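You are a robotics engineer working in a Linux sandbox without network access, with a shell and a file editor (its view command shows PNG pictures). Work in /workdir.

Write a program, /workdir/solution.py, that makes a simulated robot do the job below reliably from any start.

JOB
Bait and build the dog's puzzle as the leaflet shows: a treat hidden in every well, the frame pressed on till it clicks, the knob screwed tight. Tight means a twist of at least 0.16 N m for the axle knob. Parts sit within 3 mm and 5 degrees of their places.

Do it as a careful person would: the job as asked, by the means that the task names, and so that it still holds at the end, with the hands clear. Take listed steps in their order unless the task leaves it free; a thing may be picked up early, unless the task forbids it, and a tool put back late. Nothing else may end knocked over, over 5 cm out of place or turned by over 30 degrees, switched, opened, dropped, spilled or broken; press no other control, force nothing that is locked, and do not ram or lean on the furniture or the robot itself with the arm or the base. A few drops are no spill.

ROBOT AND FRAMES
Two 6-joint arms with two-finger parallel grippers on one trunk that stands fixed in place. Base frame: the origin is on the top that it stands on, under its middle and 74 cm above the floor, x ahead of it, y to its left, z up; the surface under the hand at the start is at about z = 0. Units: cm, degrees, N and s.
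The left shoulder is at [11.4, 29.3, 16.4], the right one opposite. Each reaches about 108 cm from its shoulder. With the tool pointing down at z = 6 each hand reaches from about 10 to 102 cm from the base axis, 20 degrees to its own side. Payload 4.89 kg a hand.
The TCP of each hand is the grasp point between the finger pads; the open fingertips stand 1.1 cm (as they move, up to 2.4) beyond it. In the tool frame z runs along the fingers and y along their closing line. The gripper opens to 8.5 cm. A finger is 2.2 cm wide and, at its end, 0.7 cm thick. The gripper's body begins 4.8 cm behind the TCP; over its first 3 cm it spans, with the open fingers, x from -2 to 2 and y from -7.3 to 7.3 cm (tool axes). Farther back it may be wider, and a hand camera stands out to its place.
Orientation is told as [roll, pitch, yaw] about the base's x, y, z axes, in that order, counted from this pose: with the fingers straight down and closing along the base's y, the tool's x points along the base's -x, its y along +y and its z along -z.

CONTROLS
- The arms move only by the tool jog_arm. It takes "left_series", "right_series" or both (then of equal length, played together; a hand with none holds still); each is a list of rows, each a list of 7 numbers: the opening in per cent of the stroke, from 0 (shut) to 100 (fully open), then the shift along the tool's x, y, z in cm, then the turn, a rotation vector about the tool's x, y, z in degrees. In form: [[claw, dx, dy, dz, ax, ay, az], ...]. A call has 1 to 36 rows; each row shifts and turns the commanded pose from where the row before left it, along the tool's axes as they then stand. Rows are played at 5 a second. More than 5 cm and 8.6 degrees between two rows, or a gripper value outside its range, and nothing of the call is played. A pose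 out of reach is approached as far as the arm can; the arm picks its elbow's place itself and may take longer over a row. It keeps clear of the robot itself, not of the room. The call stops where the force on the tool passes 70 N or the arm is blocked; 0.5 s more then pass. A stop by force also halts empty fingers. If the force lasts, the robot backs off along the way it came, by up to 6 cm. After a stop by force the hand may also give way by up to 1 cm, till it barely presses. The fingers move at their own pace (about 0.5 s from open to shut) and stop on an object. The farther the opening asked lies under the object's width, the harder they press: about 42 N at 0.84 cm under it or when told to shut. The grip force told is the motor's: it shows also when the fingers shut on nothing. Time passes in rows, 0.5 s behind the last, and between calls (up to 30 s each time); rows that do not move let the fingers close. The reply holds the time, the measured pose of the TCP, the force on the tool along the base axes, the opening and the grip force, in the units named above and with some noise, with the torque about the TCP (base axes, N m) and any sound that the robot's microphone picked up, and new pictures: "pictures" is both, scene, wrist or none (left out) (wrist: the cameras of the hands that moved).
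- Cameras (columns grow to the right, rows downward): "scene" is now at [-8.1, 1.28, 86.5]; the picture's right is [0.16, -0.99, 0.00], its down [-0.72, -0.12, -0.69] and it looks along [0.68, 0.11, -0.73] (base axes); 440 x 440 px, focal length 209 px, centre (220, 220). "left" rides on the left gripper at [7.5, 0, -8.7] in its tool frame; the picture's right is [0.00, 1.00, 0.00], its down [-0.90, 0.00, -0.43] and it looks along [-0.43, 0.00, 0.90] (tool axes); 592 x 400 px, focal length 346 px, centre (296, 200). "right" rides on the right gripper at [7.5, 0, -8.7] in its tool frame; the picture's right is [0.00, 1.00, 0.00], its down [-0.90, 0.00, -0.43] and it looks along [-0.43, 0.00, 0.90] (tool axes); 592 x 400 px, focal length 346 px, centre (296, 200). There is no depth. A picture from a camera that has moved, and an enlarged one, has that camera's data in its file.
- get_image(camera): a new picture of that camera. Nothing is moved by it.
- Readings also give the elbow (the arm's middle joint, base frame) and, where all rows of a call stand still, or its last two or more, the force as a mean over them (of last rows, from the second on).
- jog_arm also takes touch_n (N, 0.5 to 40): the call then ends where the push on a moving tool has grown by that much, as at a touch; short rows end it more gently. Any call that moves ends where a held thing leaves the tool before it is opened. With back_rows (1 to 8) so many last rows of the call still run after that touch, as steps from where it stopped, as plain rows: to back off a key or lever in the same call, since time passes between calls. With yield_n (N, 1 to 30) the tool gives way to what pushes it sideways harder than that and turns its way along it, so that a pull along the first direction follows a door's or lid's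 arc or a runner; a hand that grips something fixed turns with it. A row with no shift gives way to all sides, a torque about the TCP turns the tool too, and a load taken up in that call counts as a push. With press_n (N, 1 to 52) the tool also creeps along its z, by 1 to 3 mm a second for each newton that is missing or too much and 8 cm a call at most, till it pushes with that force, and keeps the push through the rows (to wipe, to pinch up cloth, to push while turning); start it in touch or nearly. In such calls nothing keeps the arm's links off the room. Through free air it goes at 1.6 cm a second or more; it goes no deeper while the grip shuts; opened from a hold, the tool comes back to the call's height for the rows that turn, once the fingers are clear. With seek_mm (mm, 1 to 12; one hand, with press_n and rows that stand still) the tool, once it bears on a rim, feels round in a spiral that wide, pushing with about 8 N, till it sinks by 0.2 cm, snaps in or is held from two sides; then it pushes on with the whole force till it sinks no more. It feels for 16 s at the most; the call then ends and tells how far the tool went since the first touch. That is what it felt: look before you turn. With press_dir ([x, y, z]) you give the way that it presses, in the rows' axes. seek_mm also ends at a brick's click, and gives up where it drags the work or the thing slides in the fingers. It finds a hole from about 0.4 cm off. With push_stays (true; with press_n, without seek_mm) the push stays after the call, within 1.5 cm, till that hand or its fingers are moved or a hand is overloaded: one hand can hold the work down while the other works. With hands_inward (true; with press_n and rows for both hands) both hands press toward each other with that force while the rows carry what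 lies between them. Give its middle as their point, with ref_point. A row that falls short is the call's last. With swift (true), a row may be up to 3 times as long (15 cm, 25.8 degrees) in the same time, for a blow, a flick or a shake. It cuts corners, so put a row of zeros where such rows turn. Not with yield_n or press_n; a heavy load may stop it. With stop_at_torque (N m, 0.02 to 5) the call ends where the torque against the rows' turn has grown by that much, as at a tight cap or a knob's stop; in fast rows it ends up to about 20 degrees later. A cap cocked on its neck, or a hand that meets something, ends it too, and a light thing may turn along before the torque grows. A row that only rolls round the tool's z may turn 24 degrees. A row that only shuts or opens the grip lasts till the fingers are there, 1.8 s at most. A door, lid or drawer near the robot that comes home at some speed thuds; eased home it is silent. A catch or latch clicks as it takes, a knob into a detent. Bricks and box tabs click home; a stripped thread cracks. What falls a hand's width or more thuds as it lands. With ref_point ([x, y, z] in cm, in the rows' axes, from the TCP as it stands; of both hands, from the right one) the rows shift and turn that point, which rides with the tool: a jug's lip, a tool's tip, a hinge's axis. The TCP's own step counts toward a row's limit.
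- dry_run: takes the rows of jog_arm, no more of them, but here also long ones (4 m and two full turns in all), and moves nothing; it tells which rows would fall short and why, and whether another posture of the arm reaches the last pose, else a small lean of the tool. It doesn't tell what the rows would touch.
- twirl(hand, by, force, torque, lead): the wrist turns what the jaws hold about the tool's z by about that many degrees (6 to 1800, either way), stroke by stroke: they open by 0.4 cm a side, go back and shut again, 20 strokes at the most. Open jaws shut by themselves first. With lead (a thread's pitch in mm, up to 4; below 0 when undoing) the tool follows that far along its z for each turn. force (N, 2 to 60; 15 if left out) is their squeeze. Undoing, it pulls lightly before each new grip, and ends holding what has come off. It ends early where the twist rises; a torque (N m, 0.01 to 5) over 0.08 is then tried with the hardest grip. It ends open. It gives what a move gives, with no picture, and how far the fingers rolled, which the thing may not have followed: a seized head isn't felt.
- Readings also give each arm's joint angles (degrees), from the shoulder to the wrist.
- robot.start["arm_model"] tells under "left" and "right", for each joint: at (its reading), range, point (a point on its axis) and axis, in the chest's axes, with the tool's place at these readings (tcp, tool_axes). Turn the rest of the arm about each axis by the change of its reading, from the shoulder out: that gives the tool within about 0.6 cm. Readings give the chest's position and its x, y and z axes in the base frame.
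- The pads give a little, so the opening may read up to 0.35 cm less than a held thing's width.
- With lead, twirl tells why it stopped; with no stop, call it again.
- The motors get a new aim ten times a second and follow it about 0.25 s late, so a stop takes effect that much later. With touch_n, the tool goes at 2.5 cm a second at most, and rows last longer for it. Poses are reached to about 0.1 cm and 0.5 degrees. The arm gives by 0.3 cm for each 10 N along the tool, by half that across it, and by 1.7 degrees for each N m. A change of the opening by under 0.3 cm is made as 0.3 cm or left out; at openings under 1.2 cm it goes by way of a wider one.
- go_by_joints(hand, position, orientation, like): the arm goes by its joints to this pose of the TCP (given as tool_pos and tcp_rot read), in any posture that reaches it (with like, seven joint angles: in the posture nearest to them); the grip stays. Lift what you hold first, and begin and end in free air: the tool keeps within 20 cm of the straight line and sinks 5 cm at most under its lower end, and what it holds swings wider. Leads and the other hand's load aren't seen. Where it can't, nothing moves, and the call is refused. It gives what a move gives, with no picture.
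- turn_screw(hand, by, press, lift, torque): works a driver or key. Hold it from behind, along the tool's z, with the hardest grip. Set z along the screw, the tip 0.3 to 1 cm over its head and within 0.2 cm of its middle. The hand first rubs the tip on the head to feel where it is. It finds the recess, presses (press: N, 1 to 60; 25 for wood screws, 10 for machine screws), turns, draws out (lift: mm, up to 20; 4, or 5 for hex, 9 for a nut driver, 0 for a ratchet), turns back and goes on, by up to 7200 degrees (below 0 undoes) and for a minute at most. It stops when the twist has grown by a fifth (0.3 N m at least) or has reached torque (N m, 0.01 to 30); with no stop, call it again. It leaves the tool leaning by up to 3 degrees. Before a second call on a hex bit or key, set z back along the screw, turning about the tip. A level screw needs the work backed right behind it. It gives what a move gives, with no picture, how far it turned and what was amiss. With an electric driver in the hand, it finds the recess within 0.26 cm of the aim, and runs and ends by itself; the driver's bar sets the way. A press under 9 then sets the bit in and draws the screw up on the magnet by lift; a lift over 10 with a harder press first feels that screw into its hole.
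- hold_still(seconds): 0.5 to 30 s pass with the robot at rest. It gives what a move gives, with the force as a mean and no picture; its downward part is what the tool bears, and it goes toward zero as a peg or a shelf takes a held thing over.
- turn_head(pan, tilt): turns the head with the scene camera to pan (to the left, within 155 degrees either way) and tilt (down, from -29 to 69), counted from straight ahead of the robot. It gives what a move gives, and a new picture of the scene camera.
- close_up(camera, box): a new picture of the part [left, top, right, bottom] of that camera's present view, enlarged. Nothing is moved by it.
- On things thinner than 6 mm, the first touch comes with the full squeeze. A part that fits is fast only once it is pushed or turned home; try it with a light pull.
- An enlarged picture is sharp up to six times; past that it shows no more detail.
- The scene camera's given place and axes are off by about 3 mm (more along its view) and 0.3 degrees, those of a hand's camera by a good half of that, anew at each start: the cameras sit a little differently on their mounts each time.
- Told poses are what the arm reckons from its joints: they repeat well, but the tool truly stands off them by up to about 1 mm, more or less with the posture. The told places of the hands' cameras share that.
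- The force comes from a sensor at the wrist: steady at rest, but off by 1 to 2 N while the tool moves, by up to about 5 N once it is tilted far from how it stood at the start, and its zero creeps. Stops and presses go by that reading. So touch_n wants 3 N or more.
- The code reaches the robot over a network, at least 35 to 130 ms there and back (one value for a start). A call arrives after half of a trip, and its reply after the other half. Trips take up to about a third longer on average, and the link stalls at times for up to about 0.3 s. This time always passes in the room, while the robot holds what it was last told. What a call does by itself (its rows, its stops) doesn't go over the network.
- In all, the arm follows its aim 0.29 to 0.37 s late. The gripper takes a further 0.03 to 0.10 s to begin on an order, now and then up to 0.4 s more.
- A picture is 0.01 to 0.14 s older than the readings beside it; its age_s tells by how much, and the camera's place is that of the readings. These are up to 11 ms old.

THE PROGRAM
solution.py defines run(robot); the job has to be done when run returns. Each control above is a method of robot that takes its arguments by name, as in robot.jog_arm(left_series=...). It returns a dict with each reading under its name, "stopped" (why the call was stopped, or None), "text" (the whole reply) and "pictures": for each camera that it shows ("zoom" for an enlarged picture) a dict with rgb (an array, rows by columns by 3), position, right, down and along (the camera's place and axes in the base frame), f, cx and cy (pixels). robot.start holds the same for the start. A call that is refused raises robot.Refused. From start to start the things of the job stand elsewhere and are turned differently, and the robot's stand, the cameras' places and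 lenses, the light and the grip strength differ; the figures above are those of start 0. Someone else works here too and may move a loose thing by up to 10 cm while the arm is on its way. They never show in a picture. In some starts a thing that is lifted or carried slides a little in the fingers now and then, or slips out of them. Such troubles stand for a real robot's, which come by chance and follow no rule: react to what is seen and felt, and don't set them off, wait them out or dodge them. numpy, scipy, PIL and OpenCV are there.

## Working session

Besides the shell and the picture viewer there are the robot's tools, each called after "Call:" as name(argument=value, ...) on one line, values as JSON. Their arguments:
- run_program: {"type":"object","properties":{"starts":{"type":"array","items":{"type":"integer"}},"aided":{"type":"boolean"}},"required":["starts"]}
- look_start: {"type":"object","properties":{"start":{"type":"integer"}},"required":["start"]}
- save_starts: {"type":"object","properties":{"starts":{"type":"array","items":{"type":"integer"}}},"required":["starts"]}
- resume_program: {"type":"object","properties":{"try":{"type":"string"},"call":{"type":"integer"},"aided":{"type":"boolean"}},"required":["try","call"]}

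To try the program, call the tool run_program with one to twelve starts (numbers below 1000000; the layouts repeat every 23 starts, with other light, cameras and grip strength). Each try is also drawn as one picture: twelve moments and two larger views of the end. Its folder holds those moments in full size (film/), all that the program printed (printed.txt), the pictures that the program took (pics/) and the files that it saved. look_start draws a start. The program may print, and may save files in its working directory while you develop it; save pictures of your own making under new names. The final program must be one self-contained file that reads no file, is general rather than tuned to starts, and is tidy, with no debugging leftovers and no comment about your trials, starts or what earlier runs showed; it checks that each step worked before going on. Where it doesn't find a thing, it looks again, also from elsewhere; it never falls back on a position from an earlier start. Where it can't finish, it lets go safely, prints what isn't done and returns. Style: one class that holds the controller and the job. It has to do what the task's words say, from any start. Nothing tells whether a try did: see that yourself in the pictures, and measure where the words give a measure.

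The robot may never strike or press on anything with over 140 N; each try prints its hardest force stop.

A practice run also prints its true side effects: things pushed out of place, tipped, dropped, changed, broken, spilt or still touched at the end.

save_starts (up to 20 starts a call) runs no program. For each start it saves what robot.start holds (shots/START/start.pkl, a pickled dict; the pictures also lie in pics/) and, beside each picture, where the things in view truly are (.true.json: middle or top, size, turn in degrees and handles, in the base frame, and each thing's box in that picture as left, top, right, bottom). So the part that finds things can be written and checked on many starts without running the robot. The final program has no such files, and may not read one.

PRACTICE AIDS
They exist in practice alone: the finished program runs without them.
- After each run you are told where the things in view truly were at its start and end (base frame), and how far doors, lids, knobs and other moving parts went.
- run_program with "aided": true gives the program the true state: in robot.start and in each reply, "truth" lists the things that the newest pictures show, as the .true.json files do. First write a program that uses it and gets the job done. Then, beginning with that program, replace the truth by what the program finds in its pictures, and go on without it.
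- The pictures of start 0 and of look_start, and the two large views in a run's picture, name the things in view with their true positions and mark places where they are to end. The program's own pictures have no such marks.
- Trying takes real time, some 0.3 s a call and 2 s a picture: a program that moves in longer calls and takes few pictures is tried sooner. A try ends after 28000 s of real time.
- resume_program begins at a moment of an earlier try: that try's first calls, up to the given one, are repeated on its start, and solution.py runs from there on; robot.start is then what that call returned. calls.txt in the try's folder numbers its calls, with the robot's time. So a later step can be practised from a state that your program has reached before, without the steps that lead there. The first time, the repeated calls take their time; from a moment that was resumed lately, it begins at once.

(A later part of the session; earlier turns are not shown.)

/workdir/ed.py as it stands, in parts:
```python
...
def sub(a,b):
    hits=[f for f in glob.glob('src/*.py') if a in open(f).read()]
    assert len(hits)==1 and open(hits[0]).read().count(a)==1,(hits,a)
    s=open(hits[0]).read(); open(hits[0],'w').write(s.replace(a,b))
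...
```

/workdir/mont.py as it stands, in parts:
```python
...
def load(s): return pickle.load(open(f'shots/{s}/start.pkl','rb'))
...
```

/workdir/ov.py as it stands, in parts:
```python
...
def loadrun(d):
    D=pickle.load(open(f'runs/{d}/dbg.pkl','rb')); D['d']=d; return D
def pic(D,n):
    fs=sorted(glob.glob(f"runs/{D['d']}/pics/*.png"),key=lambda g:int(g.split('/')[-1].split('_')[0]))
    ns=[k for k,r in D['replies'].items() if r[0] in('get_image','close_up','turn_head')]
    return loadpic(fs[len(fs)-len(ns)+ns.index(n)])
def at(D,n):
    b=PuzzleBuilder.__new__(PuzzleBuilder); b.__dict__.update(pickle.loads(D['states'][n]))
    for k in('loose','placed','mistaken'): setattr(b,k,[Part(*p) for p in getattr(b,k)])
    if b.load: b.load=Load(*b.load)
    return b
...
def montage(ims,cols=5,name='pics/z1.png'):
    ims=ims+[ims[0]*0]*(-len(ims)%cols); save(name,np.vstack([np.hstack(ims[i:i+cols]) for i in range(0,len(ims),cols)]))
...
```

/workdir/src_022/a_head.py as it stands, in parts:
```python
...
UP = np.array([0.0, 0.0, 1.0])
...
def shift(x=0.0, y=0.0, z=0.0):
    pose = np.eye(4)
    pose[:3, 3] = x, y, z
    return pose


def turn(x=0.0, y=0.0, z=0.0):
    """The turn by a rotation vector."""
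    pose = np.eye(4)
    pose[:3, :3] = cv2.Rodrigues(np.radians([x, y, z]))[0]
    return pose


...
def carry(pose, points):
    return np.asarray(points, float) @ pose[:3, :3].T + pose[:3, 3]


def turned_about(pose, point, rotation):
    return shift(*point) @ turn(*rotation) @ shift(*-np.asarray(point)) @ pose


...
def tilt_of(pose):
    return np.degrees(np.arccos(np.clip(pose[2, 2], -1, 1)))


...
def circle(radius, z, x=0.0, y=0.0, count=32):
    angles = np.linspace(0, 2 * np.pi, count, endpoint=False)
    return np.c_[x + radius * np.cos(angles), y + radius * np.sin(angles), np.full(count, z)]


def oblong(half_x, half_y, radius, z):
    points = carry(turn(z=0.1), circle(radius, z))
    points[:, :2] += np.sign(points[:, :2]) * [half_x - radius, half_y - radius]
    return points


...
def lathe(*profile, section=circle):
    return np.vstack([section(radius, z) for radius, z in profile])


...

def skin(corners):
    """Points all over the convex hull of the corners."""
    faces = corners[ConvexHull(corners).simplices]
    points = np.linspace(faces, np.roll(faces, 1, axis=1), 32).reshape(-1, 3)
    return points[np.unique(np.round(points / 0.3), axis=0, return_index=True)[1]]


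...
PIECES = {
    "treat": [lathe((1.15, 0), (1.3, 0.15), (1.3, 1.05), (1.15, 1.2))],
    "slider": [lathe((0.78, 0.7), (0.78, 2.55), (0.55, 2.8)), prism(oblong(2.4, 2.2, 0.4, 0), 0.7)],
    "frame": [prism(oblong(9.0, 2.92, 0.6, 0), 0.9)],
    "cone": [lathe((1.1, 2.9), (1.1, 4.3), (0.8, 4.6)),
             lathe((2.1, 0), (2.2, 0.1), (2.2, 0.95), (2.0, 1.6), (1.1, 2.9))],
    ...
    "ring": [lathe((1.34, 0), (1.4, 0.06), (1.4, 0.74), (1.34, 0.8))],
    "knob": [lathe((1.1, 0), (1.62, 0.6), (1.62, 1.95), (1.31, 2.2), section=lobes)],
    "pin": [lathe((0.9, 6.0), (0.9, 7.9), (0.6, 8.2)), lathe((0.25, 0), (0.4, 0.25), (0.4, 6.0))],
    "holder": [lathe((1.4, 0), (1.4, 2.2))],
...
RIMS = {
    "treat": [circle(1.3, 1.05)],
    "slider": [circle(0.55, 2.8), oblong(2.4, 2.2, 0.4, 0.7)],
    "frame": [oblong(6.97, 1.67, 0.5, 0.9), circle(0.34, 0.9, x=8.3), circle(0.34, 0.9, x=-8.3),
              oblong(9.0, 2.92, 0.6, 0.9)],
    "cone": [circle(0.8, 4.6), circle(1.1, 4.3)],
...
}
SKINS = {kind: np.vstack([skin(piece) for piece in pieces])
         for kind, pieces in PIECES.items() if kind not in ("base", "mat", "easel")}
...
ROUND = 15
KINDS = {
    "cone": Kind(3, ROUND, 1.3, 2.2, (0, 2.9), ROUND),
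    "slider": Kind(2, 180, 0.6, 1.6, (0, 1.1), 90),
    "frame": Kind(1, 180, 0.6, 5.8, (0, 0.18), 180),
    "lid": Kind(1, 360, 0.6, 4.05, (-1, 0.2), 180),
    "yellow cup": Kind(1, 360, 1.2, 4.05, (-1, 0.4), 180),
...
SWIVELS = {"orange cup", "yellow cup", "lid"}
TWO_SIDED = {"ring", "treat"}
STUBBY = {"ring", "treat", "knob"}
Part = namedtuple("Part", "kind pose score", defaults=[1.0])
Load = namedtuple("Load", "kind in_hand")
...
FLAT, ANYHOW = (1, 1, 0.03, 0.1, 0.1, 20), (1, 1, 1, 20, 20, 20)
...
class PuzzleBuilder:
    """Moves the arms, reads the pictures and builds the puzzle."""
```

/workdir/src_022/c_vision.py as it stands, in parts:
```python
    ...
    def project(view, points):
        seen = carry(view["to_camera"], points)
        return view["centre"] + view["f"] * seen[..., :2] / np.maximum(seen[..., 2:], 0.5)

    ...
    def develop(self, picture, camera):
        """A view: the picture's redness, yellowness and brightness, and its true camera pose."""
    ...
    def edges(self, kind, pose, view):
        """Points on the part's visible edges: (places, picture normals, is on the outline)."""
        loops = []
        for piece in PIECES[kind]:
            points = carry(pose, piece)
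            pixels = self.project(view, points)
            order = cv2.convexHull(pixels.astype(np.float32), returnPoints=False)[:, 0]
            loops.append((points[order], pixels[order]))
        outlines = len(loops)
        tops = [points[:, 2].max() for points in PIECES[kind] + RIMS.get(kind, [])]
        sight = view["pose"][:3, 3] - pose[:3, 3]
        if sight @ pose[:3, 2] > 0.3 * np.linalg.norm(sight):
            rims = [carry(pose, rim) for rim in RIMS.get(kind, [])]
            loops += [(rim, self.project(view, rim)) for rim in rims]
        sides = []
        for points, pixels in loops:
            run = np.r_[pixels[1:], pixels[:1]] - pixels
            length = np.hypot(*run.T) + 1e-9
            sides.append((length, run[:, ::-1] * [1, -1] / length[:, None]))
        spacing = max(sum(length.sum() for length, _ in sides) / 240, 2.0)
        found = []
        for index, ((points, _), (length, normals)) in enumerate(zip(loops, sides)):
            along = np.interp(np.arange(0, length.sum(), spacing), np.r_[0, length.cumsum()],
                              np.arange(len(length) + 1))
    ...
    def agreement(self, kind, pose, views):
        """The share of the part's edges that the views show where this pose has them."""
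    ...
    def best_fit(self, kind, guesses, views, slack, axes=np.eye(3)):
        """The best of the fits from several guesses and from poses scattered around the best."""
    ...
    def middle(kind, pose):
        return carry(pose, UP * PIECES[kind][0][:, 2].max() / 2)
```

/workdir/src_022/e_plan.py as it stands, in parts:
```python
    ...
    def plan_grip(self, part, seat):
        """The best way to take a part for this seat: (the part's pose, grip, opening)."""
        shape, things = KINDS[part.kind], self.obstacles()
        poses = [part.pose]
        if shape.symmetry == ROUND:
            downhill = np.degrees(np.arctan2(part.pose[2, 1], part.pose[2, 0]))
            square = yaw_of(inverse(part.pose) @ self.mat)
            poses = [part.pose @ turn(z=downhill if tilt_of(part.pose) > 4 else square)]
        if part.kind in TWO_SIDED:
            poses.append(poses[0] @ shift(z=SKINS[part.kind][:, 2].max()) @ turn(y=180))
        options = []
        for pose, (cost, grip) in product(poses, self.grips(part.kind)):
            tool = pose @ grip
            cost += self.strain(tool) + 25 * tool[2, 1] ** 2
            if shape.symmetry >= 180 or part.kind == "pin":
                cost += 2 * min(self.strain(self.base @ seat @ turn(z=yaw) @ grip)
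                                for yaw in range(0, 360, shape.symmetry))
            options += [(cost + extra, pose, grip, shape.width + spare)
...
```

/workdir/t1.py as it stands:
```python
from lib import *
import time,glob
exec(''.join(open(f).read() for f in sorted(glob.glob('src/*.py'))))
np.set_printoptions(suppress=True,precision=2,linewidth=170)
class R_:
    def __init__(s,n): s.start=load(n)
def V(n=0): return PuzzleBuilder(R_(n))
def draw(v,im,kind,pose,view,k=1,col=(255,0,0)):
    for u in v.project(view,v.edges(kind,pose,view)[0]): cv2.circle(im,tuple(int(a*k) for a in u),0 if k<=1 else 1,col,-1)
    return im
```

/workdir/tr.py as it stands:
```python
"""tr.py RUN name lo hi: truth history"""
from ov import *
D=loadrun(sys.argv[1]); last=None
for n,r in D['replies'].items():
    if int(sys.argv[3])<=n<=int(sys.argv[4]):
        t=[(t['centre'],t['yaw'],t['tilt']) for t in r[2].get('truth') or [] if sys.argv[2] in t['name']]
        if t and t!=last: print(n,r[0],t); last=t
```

View /workdir/pics/z1.png

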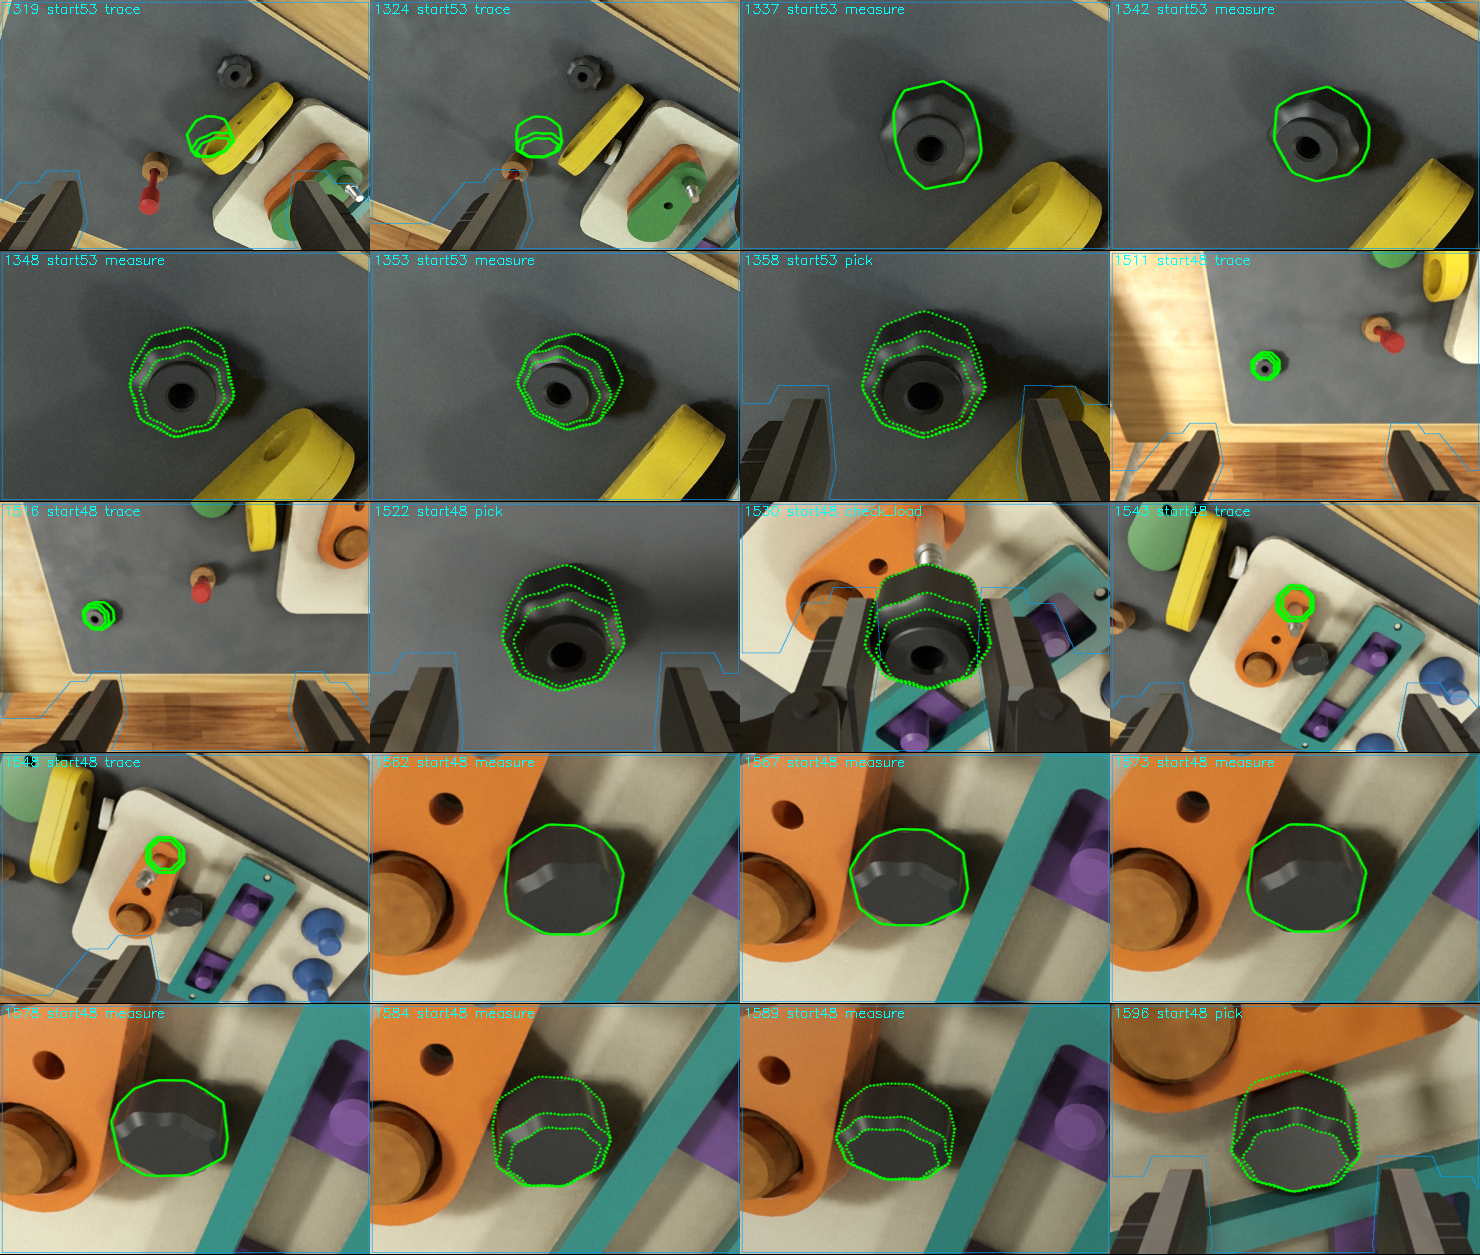

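```bash
cd /workdir; ls runs/022_start27/pics | wc -l; cat lib.py; mkdir -p keep; cat > mkfall.py <<'E'
"""mkfall.py RUNS...: collects measure/trace cases with truth -> keep/fall_RUN.pkl"""
from ov import *
NAME={'treat':'treat','slider':'puzzle slider','frame':'frame','cone':'cone','orange cup':'swivel cup','yellow cup':'swivel cup','lid':'lid','ring':'ring','knob':'knob','pin':'lock pin'}
for d in sys.argv[1:]:
    D=loadrun(d); cases={}
    for who,kind,pose,views in D['fits']:
        if who in('measure','trace') and kind in NAME:
            ns=tuple(v['n'] for v in views)
            cases[ns[0]]=(who,kind,pose,ns)
    out=[]
    for who,kind,pose,ns in cases.values():
        tr=[t for t in D['replies'][ns[-1]][2].get('truth') or [] if NAME[kind] in t['name']]
        mid=PuzzleBuilder.middle(kind,pose)
        tr.sort(key=lambda t:np.linalg.norm(mid-t['centre']))
        ps=[]
        for n in ns:
            p=pic(D,n); p['png']=cv2.imencode('.png',p.pop('rgb'))[1]; ps.append(p)
        out.append(dict(d=d,who=who,kind=kind,pose=pose,ns=ns,truth=tr[0] if tr else None,pics=ps,states=[D['states'][n] for n in ns]))
        if tr and (tr[0]['tilt']>3 or len(ns)>1): print(d,who,kind,ns,tr[0]['centre'],tr[0]['tilt'],'got',mid,round(tilt_of(pose)))
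    pickle.dump(out,open(f'keep/fall_{d}.pkl','wb'))
E
python3 mkfall.py 023_start48 023_start53 023_start61; du -sh keep
```

```text
0
import pickle,sys,json,numpy as np,cv2
def load(s): return pickle.load(open(f'shots/{s}/start.pkl','rb'))
def proj(p,P):
    d=np.asarray(P,float)-np.asarray(p['position'])
    z=d@np.asarray(p['along'])
    return np.stack([p['cx']+p['f']*(d@np.asarray(p['right']))/z,p['cy']+p['f']*(d@np.asarray(p['down']))/z],-1)
def ortho(p,x0,x1,y0,y1,z,s):
    xs=x1-(np.arange(int((x1-x0)*s))+.5)/s; ys=y1-(np.arange(int((y1-y0)*s))+.5)/s
    X,Y=np.meshgrid(xs,ys,indexing='ij')
    uv=proj(p,np.stack([X,Y,np.full_like(X,z)],-1)).astype(np.float32)-.5
    return cv2.remap(p['rgb'],uv[...,0],uv[...,1],cv2.INTER_CUBIC)
def save(n,im): cv2.imwrite(n,np.ascontiguousarray(im[:,:,::-1]) if im.ndim==3 else im)
def loadpic(n):
    p=json.load(open(n.replace('.png','.json')))
    p['rgb']=cv2.imread(n)[:,:,::-1].copy()
    for k in('position','right','down','along'): p[k]=np.array(p[k])
    return p
023_start48 trace slider (365, 370) [45.7, 2.5, 5.0] 13 got [45.75  2.49  4.98] 13
023_start48 trace cone (526, 531) [47.5, 8.5, 5.5] 0 got [47.52  8.46  5.44] 1
023_start48 trace cone (609, 614) [46.5, 16.6, 2.7] 108 got [46.28 14.78  4.72] 14
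023_start48 measure cone (620, 625) [34.6, 37.4, 2.9] 22 got [34.64 37.48  2.77] 22
023_start48 measure cone (721, 726) [46.5, 16.6, 2.7] 108 got [46.51 16.56  2.64] 108
023_start48 trace treat (869, 874) [50.9, 22.6, 1.6] 0 got [50.97 22.64  1.5 ] 4
023_start48 trace yellow cup (944, 949) [47.1, -19.8, 3.0] 90 got [ 46.94 -18.93   3.22] 23
023_start48 measure yellow cup (963, 968) [47.1, -19.8, 3.0] 90 got [ 47.46 -18.88   2.61] 16
023_start48 measure yellow cup (999, 1004) [47.1, -19.8, 3.0] 90 got [ 48.01 -19.26   1.55] 9
023_start48 measure treat (1032, 1037) [70.3, 41.9, 1.1] 32 got [70.3  41.96  1.1 ] 31
023_start48 trace treat (1076, 1081) [67.6, 34.2, 1.6] 0 got [67.65 34.18  1.49] 18
023_start48 measure ring (1269, 1274) [55.7, -44.9, 1.4] 0 got [ 55.7  -44.88   1.37] 1
023_start48 trace ring (1306, 1311) [44.5, -17.3, 2.3] 70 got [ 48.49 -17.17   2.88] 77
023_start48 trace ring (1331, 1336) [44.5, -17.3, 2.3] 70 got [ 48.23 -17.22   3.07] 77
023_start48 trace ring (1358, 1363) [44.5, -17.3, 2.3] 70 got [ 48.11 -18.95   1.8 ] 92
023_start48 trace ring (1386, 1391) [44.5, -17.3, 2.3] 70 got [ 49.88 -16.78   1.73] 84
023_start48 trace ring (1408, 1413) [44.5, -17.3, 2.3] 70 got [ 51.72 -19.1    2.7 ] 89
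023_start48 trace ring (1438, 1443) [44.5, -17.3, 2.3] 70 got [ 49.5  -19.05   2.78] 91
023_start48 trace ring (1468, 1473) [44.5, -17.3, 2.3] 70 got [ 51.55 -18.84   2.62] 95
023_start48 measure knob (1484, 1490) [65.4, -44.9, 2.1] 0 got [ 65.43 -44.9    1.93] 0
023_start48 trace knob (1511, 1516) [60.2, -38.6, 2.1] 180 got [ 60.34 -38.69   1.49] 8
023_start48 trace knob (1543, 1548) [48.7, -7.2, 4.6] 29 got [ 45.12 -11.     3.09] 26
023_start48 measure knob (1562, 1567) [48.7, -7.2, 4.6] 29 got [48.61 -7.19  4.77] 100
023_start48 measure knob (1573, 1578) [48.7, -7.2, 4.6] 29 got [48.57 -7.16  4.83] 100
023_start48 measure knob (1584, 1589) [48.7, -7.2, 4.6] 29 got [48.69 -7.17  4.58] 28
023_start48 measure knob (1626, 1631) [65.1, -8.0, 2.1] 0 got [65.1  -8.01  1.98] 1
023_start48 measure knob (1647, 1652) [64.5, -2.0, 2.1] 0 got [64.59 -2.02  1.9 ] 1
023_start48 trace pin (1756, 1761) [64.5, -20.5, 1.7] 85 got [ 48.24 -17.88   6.81] 2
023_start48 measure pin (1775, 1780) [64.5, -20.5, 1.7] 85 got [ 64.52 -20.54   1.7 ] 86
023_start48 measure pin (1814, 1819) [64.5, -20.5, 1.7] 85 got [ 64.53 -20.53   1.69] 85
023_start48 measure pin (1853, 1858) [64.5, -20.5, 1.7] 85 got [ 64.53 -20.53   1.68] 85
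023_start48 measure pin (1892, 1897) [64.5, -20.5, 1.7] 85 got [ 64.56 -20.53   1.66] 85
023_start48 measure pin (1931, 1936) [64.5, -20.5, 1.7] 85 got [ 64.55 -20.53   1.68] 86
023_start48 measure pin (1970, 1975) [64.5, -20.5, 1.7] 85 got [ 64.56 -20.52   1.69] 86
023_start48 measure pin (2009, 2014) [64.5, -20.5, 1.7] 85 got [ 64.52 -20.53   1.75] 86
023_start53 trace cone (461, 466) [53.4, 19.0, 5.5] 0 got [53.38 19.02  5.48] 0
023_start53 trace cone (544, 549) [37.4, 30.2, 3.3] 0 got [37.44 30.14  3.26] 1
023_start53 measure cone (595, 600) [33.6, 44.6, 2.8] 15 got [33.62 44.56  2.73] 15
023_start53 measure treat (706, 711) [50.2, 52.2, 1.1] 27 got [50.21 52.19  0.99] 27
023_start53 trace treat (744, 749) [50.7, 8.5, 4.5] 131 got [50.74  8.5   4.41] 22
023_start53 measure treat (788,) [62.0, 11.6, 1.6] 180 got [61.94 11.58  1.58] 0
023_start53 trace yellow cup (860, 865) [46.8, -8.6, 3.0] 35 got [46.48 -8.67  2.94] 23
023_start53 trace yellow cup (882, 887) [46.8, -8.6, 3.0] 35 got [46.56 -8.63  2.75] 18
023_start53 measure yellow cup (893, 898) [46.8, -8.6, 3.0] 35 got [46.56 -8.62  2.78] 17
023_start53 measure yellow cup (932, 937) [46.8, -8.6, 3.0] 35 got [45.81 -8.69  1.81] 7
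023_start53 trace lid (998, 1003) [45.2, -15.5, 1.5] 180 got [ 44.88 -10.13   6.93] 19
023_start53 measure lid (1017,) [45.2, -15.5, 1.5] 180 got [ 44.88 -15.4    1.53] 0
023_start53 trace ring (1084, 1089) [48.4, -7.4, 2.3] 90 got [45.85 -7.06  2.27] 93
023_start53 trace ring (1111, 1116) [48.4, -7.4, 2.3] 90 got [48.38 -7.4   2.28] 90
023_start53 trace ring (1136, 1141) [48.4, -7.4, 2.3] 90 got [48.36 -7.43  2.34] 90
023_start53 trace ring (1166, 1171) [48.3, -7.4, 2.3] 90 got [48.36 -7.41  2.3 ] 90
023_start53 trace ring (1193, 1198) [48.3, -7.4, 2.3] 90 got [48.38 -7.41  2.3 ] 90
023_start53 trace ring (1220, 1225) [48.3, -7.4, 2.3] 90 got [48.37 -7.42  2.26] 90
023_start53 trace ring (1247, 1252) [48.3, -7.4, 2.3] 90 got [48.36 -7.42  2.29] 90
023_start53 trace knob (1319, 1324) [42.4, -13.8, 2.1] 180 got [ 46.44 -14.66   9.44] 33
023_start53 measure knob (1337, 1342) [42.4, -13.8, 2.1] 180 got [ 42.2  -13.61   1.95] 101
023_start53 measure knob (1348, 1353) [42.4, -13.8, 2.1] 180 got [ 42.41 -13.82   1.72] 1
023_start53 trace knob (1383, 1388) [47.4, 3.8, 4.8] 90 got [45.06 -0.85  5.39] 35
023_start53 measure knob (1404, 1409) [47.4, 3.8, 4.8] 90 got [47.42  3.99  4.7 ] 98
023_start53 measure knob (1431, 1436) [64.9, 6.0, 2.1] 180 got [64.95  5.85  1.8 ] 95
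023_start53 measure knob (1479, 1484) [64.9, 6.0, 2.1] 180 got [64.95  6.02  1.64] 1
023_start53 trace knob (1524, 1529) [30.5, -2.4, 1.1] 0 got [44.95 -0.9   5.92] 43
023_start53 trace pin (1669, 1674) [53.3, -4.3, 3.9] 85 got [51.57 -4.12  4.75] 11
023_start53 measure pin (1688, 1693) [53.3, -4.3, 3.9] 85 got [53.29 -4.28  3.81] 83
023_start53 measure pin (1727, 1731) [53.2, -4.3, 3.9] 85 got [53.28 -4.27  3.86] 84
023_start53 measure pin (1765, 1770) [53.2, -4.3, 3.9] 85 got [53.29 -4.28  3.81] 84
023_start53 measure pin (1804, 1809) [53.2, -4.3, 3.9] 85 got [53.32 -4.28  3.78] 85
023_start53 measure pin (1843, 1848) [53.2, -4.3, 3.9] 85 got [53.29 -4.28  3.8 ] 84
023_start53 measure pin (1882, 1887) [53.2, -4.3, 3.9] 85 got [53.3  -4.29  3.76] 84
023_start53 measure pin (1921, 1926) [53.2, -4.3, 3.9] 85 got [53.25 -4.3   3.87] 84
023_start61 measure treat (116, 121) [70.9, 28.4, 1.1] 34 got [70.89 28.35  1.06] 34
023_start61 measure treat (194, 199) [34.9, 37.4, 1.1] 29 got [34.94 37.38  0.99] 149
023_start61 trace slider (367, 372) [45.8, 12.4, 5.0] 13 got [45.77 12.34  4.96] 13
023_start61 trace cone (528, 533) [32.2, 15.0, 2.3] 140 got [42.15 16.66  5.01] 2
023_start61 trace cone (617, 622) [46.5, 29.1, 3.3] 0 got [46.51 29.09  3.33] 0
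023_start61 measure cone (676, 681) [32.2, 15.0, 2.3] 140 got [32.29 14.89  2.1 ] 140
023_start61 measure cone (699, 704) [32.2, 15.0, 2.3] 140 got [32.29 14.89  2.09] 140
023_start61 measure cone (722, 727) [32.2, 15.0, 2.3] 140 got [32.28 14.88  2.09] 140
023_start61 measure cone (745, 750) [32.2, 15.0, 2.3] 140 got [32.29 14.86  2.02] 141
023_start61 measure cone (768, 773) [32.2, 15.0, 2.3] 140 got [32.28 14.88  2.06] 140
023_start61 measure cone (791, 796) [32.2, 15.0, 2.3] 140 got [32.28 14.9   2.08] 140
023_start61 measure cone (814, 819) [32.2, 15.0, 2.3] 140 got [32.28 14.89  2.05] 140
023_start61 measure cone (837, 842) [32.2, 15.0, 2.3] 140 got [32.29 14.88  2.04] 140
023_start61 measure treat (887, 892) [63.5, 51.7, 1.2] 43 got [63.51 51.6   1.2 ] 137
023_start61 trace treat (931, 936) [56.6, 19.2, 4.3] 29 got [56.54 19.14  4.16] 30
023_start61 trace yellow cup (1047, 1052) [45.8, -15.2, 3.0] 0 got [ 45.27 -15.19   3.35] 1
023_start61 trace treat (1135, 1140) [61.9, 28.1, 1.6] 0 got [61.9  28.05  1.55] 18
023_start61 trace lid (1246, 1251) [44.6, -12.0, 1.5] 0 got [ 44.17 -12.05   1.74] 1
023_start61 trace lid (1329, 1334) [44.6, -12.0, 1.5] 0 got [ 44.17 -12.1    1.64] 0
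023_start61 trace ring (1417, 1422) [49.6, -9.6, 1.4] 180 got [49.56 -9.68  1.47] 6
023_start61 measure ring (1457,) [49.0, -10.1, 1.4] 180 got [ 48.94 -10.13   1.44] 0
023_start61 trace knob (1544, 1549) [48.4, -4.8, 4.8] 90 got [48.05 -4.92  5.04] 28
023_start61 trace knob (1557, 1562) [48.3, -4.8, 4.8] 90 got [48.21 -4.93  4.46] 18
023_start61 measure knob (1568, 1573) [48.3, -4.8, 4.8] 90 got [48.31 -4.81  4.67] 89
023_start61 measure knob (1579, 1584) [48.3, -4.8, 4.8] 90 got [48.29 -4.82  4.7 ] 89
023_start61 measure knob (1590, 1595) [48.3, -4.8, 4.8] 90 got [48.29 -4.82  4.69] 89
023_start61 measure knob (1601, 1606) [48.3, -4.8, 4.8] 90 got [48.27 -4.83  4.73] 89
023_start61 measure knob (1612, 1617) [48.3, -4.8, 4.8] 90 got [48.3  -4.81  4.68] 89
023_start61 measure knob (1623, 1628) [48.3, -4.8, 4.8] 90 got [48.3  -4.82  4.7 ] 89
023_start61 trace pin (1688, 1693) [31.8, 6.7, 0.7] 85 got [47.18 -4.99  6.09] 5
023_start61 measure pin (1714, 1719) [31.8, 6.7, 0.7] 85 got [31.81  6.55  0.56] 85
023_start61 measure pin (1753, 1758) [31.8, 6.7, 0.7] 85 got [31.81  6.54  0.53] 85
023_start61 measure pin (1792, 1797) [31.8, 6.7, 0.7] 85 got [31.81  6.54  0.5 ] 85
023_start61 measure pin (1831, 1836) [31.8, 6.7, 0.7] 85 got [31.82  6.55  0.48] 85
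023_start61 measure pin (1870, 1875) [31.8, 6.7, 0.7] 85 got [31.81  6.54  0.52] 85
023_start61 measure pin (1909, 1914) [31.8, 6.7, 0.7] 85 got [31.82  6.53  0.5 ] 85
023_start61 measure pin (1948, 1953) [31.8, 6.7, 0.7] 85 got [31.82  6.54  0.47] 85
85M	keepls: cannot access 'runs/022_start27/pics': No such file or directory
```

```bash
cd /workdir && cat > t26.py <<'E'
from ov import *
ims=[]
for d,n in (('023_start53',1017),('023_start61',1300),('023_start61',676),('023_start48',726),('023_start53',1358),('023_start61',1573)):
    D=loadrun(d); im=pic(D,n)['rgb']; k=min(592/im.shape[1],400/im.shape[0]); im=cv2.resize(im,None,fx=k,fy=k)
    im=(255*(im/255.)**.7).astype(np.uint8)
    c=np.zeros((401,593,3),np.uint8); c[:im.shape[0],:im.shape[1]]=im; ims.append(c)
montage(ims,3)
E
python3 t26.py
```

```text
(no output)
```

View /workdir/pics/z1.png

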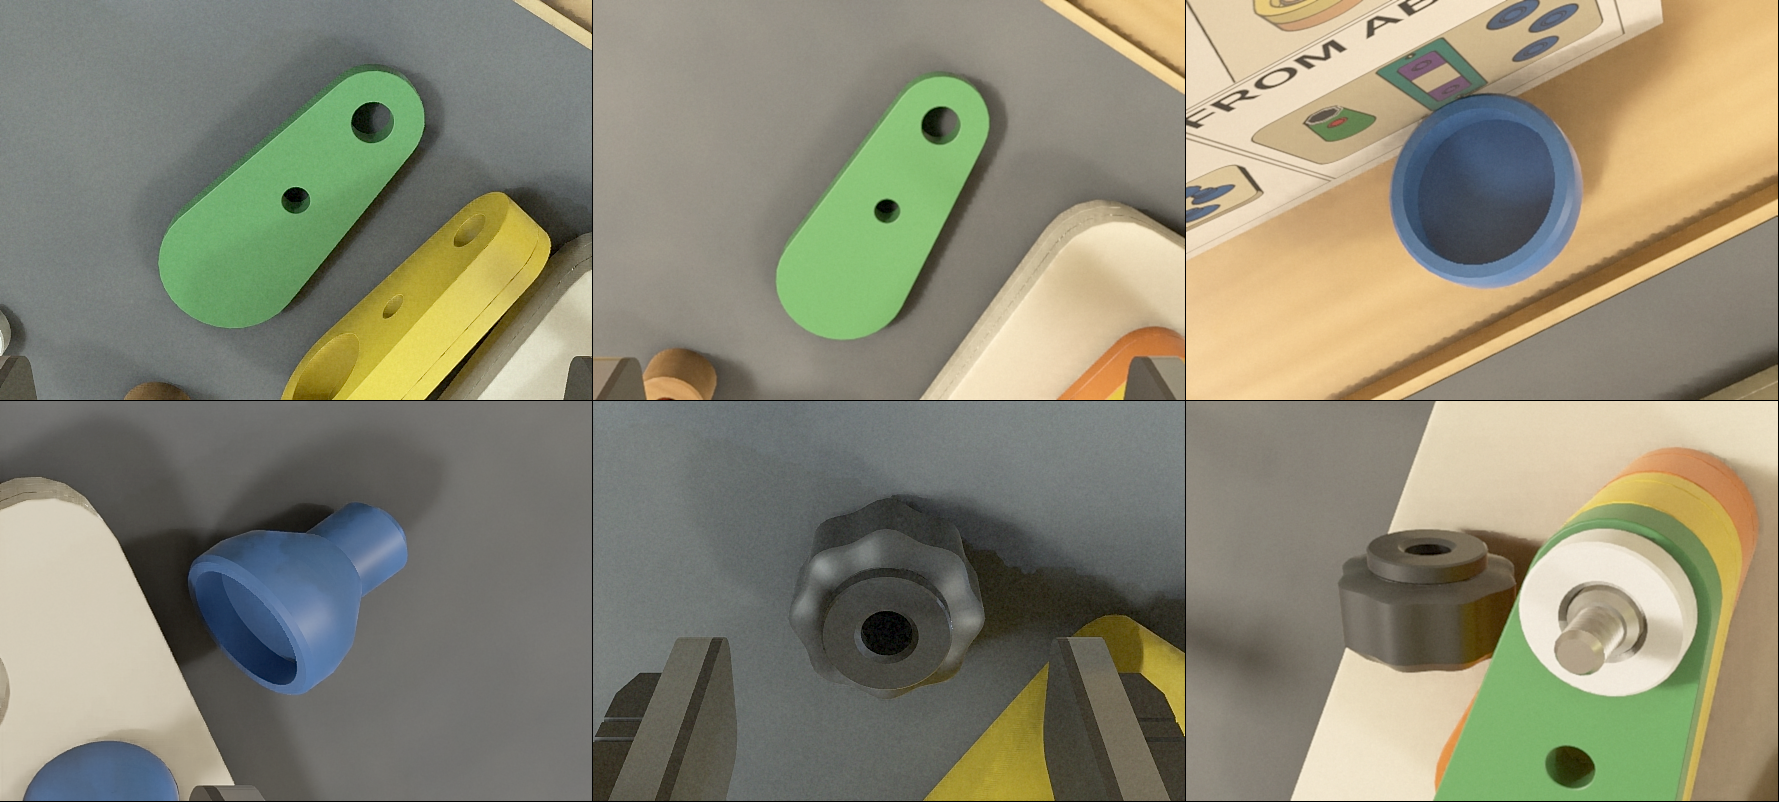

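```bash
cd /workdir && cat ed.py && cat > p1.py <<'E'
from ed import *
sub('''    "knob": [lathe((1.1, 0), (1.62, 0.6), (1.62, 1.95), (1.31, 2.2), section=lobes)],
''','''    "knob": [lathe((1.35, 0.4), (1.62, 0.6), (1.62, 1.95), (1.31, 2.2), section=lobes),
             lathe((1.1, 0), (1.1, 0.4))],
''')
sub('''SKINS = {kind: np.vstack([skin(piece)''','''TWO_SIDED = {"ring", "treat", "lid", "frame"}
UNDERSIDE_RIMS = {
    "slider": [oblong(2.4, 2.2, 0.4, 0)],
    "cone": [circle(1.7, 0), circle(2.1, 0)],
    "knob": [circle(0.44, 0), circle(1.1, 0)],
    **{cup: [rim - UP for rim in RIMS["lid"]] for cup in ("orange cup", "yellow cup")},
    **{kind: [carry(flipped(kind), rim) for rim in RIMS[kind]] for kind in TWO_SIDED},
}
SKINS = {kind: np.vstack([skin(piece)''')
sub('''TWO_SIDED = {"ring", "treat"}
''','')
sub('''def skin(corners):''','''def height_of(kind):
    return PIECES[kind][0][:, 2].max()


def flipped(kind):
    """The pose of a part that is turned upside down in its own place."""
    return shift(z=height_of(kind)) @ turn(x=180)


def skin(corners):''')
sub('''        tops = [points[:, 2].max() for points in PIECES[kind] + RIMS.get(kind, [])]
        sight = view["pose"][:3, 3] - pose[:3, 3]
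        if sight @ pose[:3, 2] > 0.3 * np.linalg.norm(sight):
            rims = [carry(pose, rim) for rim in RIMS.get(kind, [])]
            loops += [(rim, self.project(view, rim)) for rim in rims]
''','''        sight = view["pose"][:3, 3] - pose[:3, 3]
        facing = sight @ pose[:3, 2] / np.linalg.norm(sight)
        rims = (RIMS if facing > 0 else UNDERSIDE_RIMS).get(kind, []) if abs(facing) > 0.3 else []
        tops = [(np.sign(facing) * points[:, 2]).max() for points in PIECES[kind] + rims]
        loops += [(carry(pose, rim), self.project(view, carry(pose, rim))) for rim in rims]
''')
sub('''carry(pose, UP * PIECES[kind][0][:, 2].max() / 2)''','''carry(pose, UP * height_of(kind) / 2)''')
sub('''poses.append(poses[0] @ shift(z=SKINS[part.kind][:, 2].max()) @ turn(y=180))''','''poses.append(poses[0] @ flipped(part.kind))''')
E
python3 p1.py; cat > fall.py <<'E'
from ov import *
def cases(pat='*'):
    for f in sorted(glob.glob(f'keep/fall_{pat}.pkl')):
        for c in pickle.load(open(f,'rb')): yield c
def mk(st):
    b=PuzzleBuilder.__new__(PuzzleBuilder); b.__dict__.update(pickle.loads(st))
    for k in('loose','placed','mistaken','tried'): setattr(b,k,[Part(*p) for p in getattr(b,k)])
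    b.load=b.load and Load(*b.load); b.stray=b.stray and Part(*b.stray); return b
def opened(c):
    vs=[]
    for p,st in zip(c['pics'],c['states']):
        p['rgb']=cv2.imdecode(p['png'],1); b=mk(st); vs.append(b.develop(p,b.hand)); vs[-1]['rgb']=p['rgb']
    return b,vs
def err(c,pose):
    t=tilt_of(pose); T=c['truth']['tilt']
    if c['kind'] in TWO_SIDED: t,T=min(t,180-t),min(T,180-T)
    m=carry(pose,[0.3*(c['kind'] in SWIVELS),0,height_of(c['kind'])/2])
    return np.linalg.norm(m-c['truth']['centre']),abs(t-T)
def show(b,view,kind,pose,label,W=370):
    im=view['rgb']; k=min(W/im.shape[1],W/1.48/im.shape[0]); im=cv2.resize(im,None,fx=k,fy=k,interpolation=cv2.INTER_AREA); im=(255*(im/255.)**.75).astype(np.uint8)
    for u in b.project(view,b.edges(kind,pose,view)[0]): cv2.circle(im,tuple(int((a*k-.5)*16) for a in u),9,(255,0,255) if kind in('treat','orange cup','yellow cup','lid','base','ring') else (0,255,0),-1,cv2.LINE_AA,4)
    c=np.zeros((int(W/1.48)+1,W,3),np.uint8); c[:im.shape[0],:im.shape[1]]=im; cv2.putText(c,label,(3,13),0,.45,(0,255,255)); return c
E
cat > t27.py <<'E'
from fall import *
def ways_up(kind,pose):
    long=np.ptp(SKINS[kind][:,0])>6
    spins={ROUND:[0],45:[0,22.5],180:[0] if long else [0,45,90,135],360:[0,180]}[KINDS[kind].symmetry]
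    mid=UP*height_of(kind)/2
    for tilt,spin in product(range(0,181,30),spins):
        n=1 if tilt%180==0 else 2 if long else int(11*np.sin(np.radians(tilt)))
        for way in np.arange(n)*360/n:
            yield pose@turned_about(turn(z=spin),mid,tilt*turn(z=way)[:3,0])
seen={}
for c in cases():
    if len(c['ns'])<2 or not c['truth']: continue
    key=(c['kind'],c['who'],tuple(np.round(c['truth']['centre'])))
    seen[key]=seen.get(key,0)+1
    if seen[key]>2 or err(c,c['pose'])[0]>2.5: continue
    if len(sys.argv)>1 and c['kind'] not in sys.argv[1:]: continue
    b,vs=opened(c); k=c['kind']; t=time.time()
    r=b.best_fit(k,ways_up(k,c['pose']),vs,ANYHOW)
    print(c['d'][-2:],c['who'],k,c['ns'],c['truth']['tilt'],'old %.2f %.0f'%err(c,c['pose']),'new %.2f %.0f'%err(c,r.pose),'score %.2f -> %.2f'%(b.agreement(k,c['pose'],vs),r.score),'%.1fs'%(time.time()-t),'BAD'*int(err(c,r.pose)[0]>.35 or err(c,r.pose)[1]>8))
E
python3 t27.py
```

```text
import re,glob
def sub(a,b):
    hits=[f for f in glob.glob('src/*.py') if a in open(f).read()]
    assert len(hits)==1 and open(hits[0]).read().count(a)==1,(hits,a)
    s=open(hits[0]).read(); open(hits[0],'w').write(s.replace(a,b))
def method(name,new):
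    """replace a whole method (with decorator)"""
    for f in glob.glob('src/*.py'):
        s=open(f).read()
        m=re.search(r'(    @staticmethod\n)?    def %s\(.*?(?=\n    @staticmethod|\n    def |\n    # -----|\n\ndef |\n\Z)'%name,s,re.S)
        if m:
            open(f,'w').write(s[:m.start()]+new.strip('\n')+'\n'+s[m.end():] if new.strip() else s[:m.start()]+s[m.end()+1:]); return
    raise KeyError(name)
48 trace slider (365, 370) 13 old 0.05 0 new 2.15 152 score 0.76 -> 0.80 3.3s BAD
48 trace cone (526, 531) 0 old 0.08 1 new 0.08 1 score 0.74 -> 0.74 1.7s 
48 measure cone (620, 625) 22 old 0.16 0 new 0.16 0 score 0.82 -> 0.81 1.9s 
48 measure cone (721, 726) 108 old 0.07 0 new 0.07 0 score 0.75 -> 0.75 1.7s 
48 trace treat (869, 874) 0 old 0.13 4 new 0.13 4 score 0.87 -> 0.87 1.1s 
48 trace yellow cup (944, 949) 90 old 0.88 67 new 0.39 2 score 0.38 -> 0.63 1.0s BAD
48 measure yellow cup (963, 968) 90 old 1.02 74 new 0.15 5 score 0.31 -> 0.69 1.5s 
48 measure yellow cup (999, 1004) 90 old 1.67 81 new 1.39 73 score 0.28 -> 0.31 1.4s BAD
48 measure treat (1032, 1037) 32 old 0.06 1 new 0.06 1 score 0.80 -> 0.80 1.5s 
48 trace treat (1076, 1081) 0 old 0.12 18 new 0.12 18 score 0.87 -> 0.88 0.8s BAD
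48 measure ring (1269, 1274) 0 old 0.03 1 new 0.03 1 score 0.87 -> 0.87 1.4s 
48 measure knob (1484, 1490) 0 old 0.17 0 new 0.17 0 score 0.65 -> 0.65 1.9s 
48 trace knob (1511, 1516) 180 old 0.63 172 new 0.17 1 score 0.57 -> 0.67 1.4s 
48 measure knob (1562, 1567) 29 old 0.19 71 new 0.01 1 score 0.47 -> 0.70 2.7s 
48 measure knob (1573, 1578) 29 old 0.27 71 new 0.08 1 score 0.47 -> 0.70 2.5s 
48 measure knob (1626, 1631) 0 old 0.12 1 new 0.12 1 score 0.58 -> 0.58 2.1s 
48 measure knob (1647, 1652) 0 old 0.22 1 new 0.22 1 score 0.56 -> 0.56 2.2s 
48 measure pin (1775, 1780) 85 old 0.05 1 new 0.04 1 score 0.73 -> 0.72 1.5s 
48 measure pin (1814, 1819) 85 old 0.04 0 new 0.04 0 score 0.72 -> 0.72 1.5s 
53 trace cone (461, 466) 0 old 0.03 0 new 0.03 0 score 0.62 -> 0.62 1.6s 
53 trace cone (544, 549) 0 old 0.08 1 new 0.09 1 score 0.68 -> 0.68 1.4s 
53 measure cone (595, 600) 15 old 0.08 0 new 0.08 0 score 0.73 -> 0.73 1.5s 
53 measure treat (706, 711) 27 old 0.11 0 new 0.11 0 score 0.87 -> 0.87 1.4s 
53 trace treat (744, 749) 131 old 0.10 27 new 0.08 1 score 0.57 -> 0.75 1.0s 
53 trace yellow cup (860, 865) 35 old 0.08 12 new 0.12 111 score 0.53 -> 0.84 1.2s BAD
53 trace yellow cup (882, 887) 35 old 0.21 17 new 0.14 110 score 0.45 -> 0.86 1.4s BAD
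53 measure yellow cup (893, 898) 35 old 0.19 18 new 0.15 0 score 0.44 -> 0.83 1.6s 
53 measure yellow cup (932, 937) 35 old 1.75 28 new 1.14 135 score 0.31 -> 0.37 1.6s BAD
53 trace ring (1111, 1116) 90 old 0.02 0 new 0.02 0 score 0.84 -> 0.84 1.1s 
53 measure knob (1337, 1342) 180 old 0.31 79 new 0.18 1 score 0.51 -> 0.69 2.0s 
53 measure knob (1348, 1353) 180 old 0.38 179 new 0.07 1 score 0.58 -> 0.71 2.1s 
53 measure knob (1404, 1409) 90 old 0.22 8 new 0.09 1 score 0.45 -> 0.76 2.1s 
53 measure knob (1431, 1436) 180 old 0.34 85 new 0.10 1 score 0.37 -> 0.64 2.0s 
53 measure knob (1479, 1484) 180 old 0.47 179 new 0.12 1 score 0.55 -> 0.65 1.9s 
53 trace pin (1669, 1674) 85 old 1.93 74 new 0.06 3 score 0.40 -> 0.83 1.0s 
53 measure pin (1688, 1693) 85 old 0.09 2 new 0.10 1 score 0.76 -> 0.77 1.4s 
53 measure pin (1727, 1731) 85 old 0.10 1 new 0.11 1 score 0.75 -> 0.75 1.6s 
61 measure treat (116, 121) 34 old 0.06 0 new 0.06 0 score 0.87 -> 0.87 1.7s 
61 measure treat (194, 199) 29 old 0.12 2 new 0.13 0 score 0.77 -> 0.81 1.7s 
61 trace slider (367, 372) 13 old 0.08 0 new 2.14 153 score 0.75 -> 0.78 2.9s BAD
61 trace cone (617, 622) 0 old 0.04 0 new 0.04 0 score 0.77 -> 0.76 1.5s 
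61 measure cone (676, 681) 140 old 0.25 0 new 0.20 0 score 0.50 -> 0.51 1.8s 
61 measure cone (699, 704) 140 old 0.26 0 new 0.22 0 score 0.51 -> 0.52 1.8s 
61 measure treat (887, 892) 43 old 0.10 0 new 0.10 0 score 0.86 -> 0.86 1.8s 
61 trace treat (931, 936) 29 old 0.16 1 new 0.16 1 score 0.77 -> 0.78 1.0s 
61 trace yellow cup (1047, 1052) 0 old 0.42 1 new 0.42 1 score 0.65 -> 0.65 1.1s BAD
61 trace treat (1135, 1140) 0 old 0.07 18 new 0.07 19 score 0.87 -> 0.87 0.9s BAD
61 trace lid (1246, 1251) 0 old 0.28 1 new 0.28 1 score 0.67 -> 0.67 1.2s 
61 trace lid (1329, 1334) 0 old 0.22 0 new 0.22 0 score 0.72 -> 0.72 1.3s 
61 trace ring (1417, 1422) 180 old 0.11 6 new 0.11 6 score 0.74 -> 0.74 1.0s 
61 trace knob (1544, 1549) 90 old 0.44 62 new 0.10 1 score 0.49 -> 0.69 1.9s 
61 trace knob (1557, 1562) 90 old 0.38 72 new 0.10 0 score 0.37 -> 0.73 2.1s 
61 measure knob (1568, 1573) 90 old 0.14 1 new 0.12 0 score 0.73 -> 0.74 2.3s 
61 measure knob (1579, 1584) 90 old 0.10 1 new 0.10 0 score 0.71 -> 0.72 2.2s 
61 measure pin (1714, 1719) 85 old 0.20 0 new 0.21 0 score 0.63 -> 0.63 1.6s 
61 measure pin (1753, 1758) 85 old 0.23 0 new 0.23 0 score 0.63 -> 0.62 1.6s 
```

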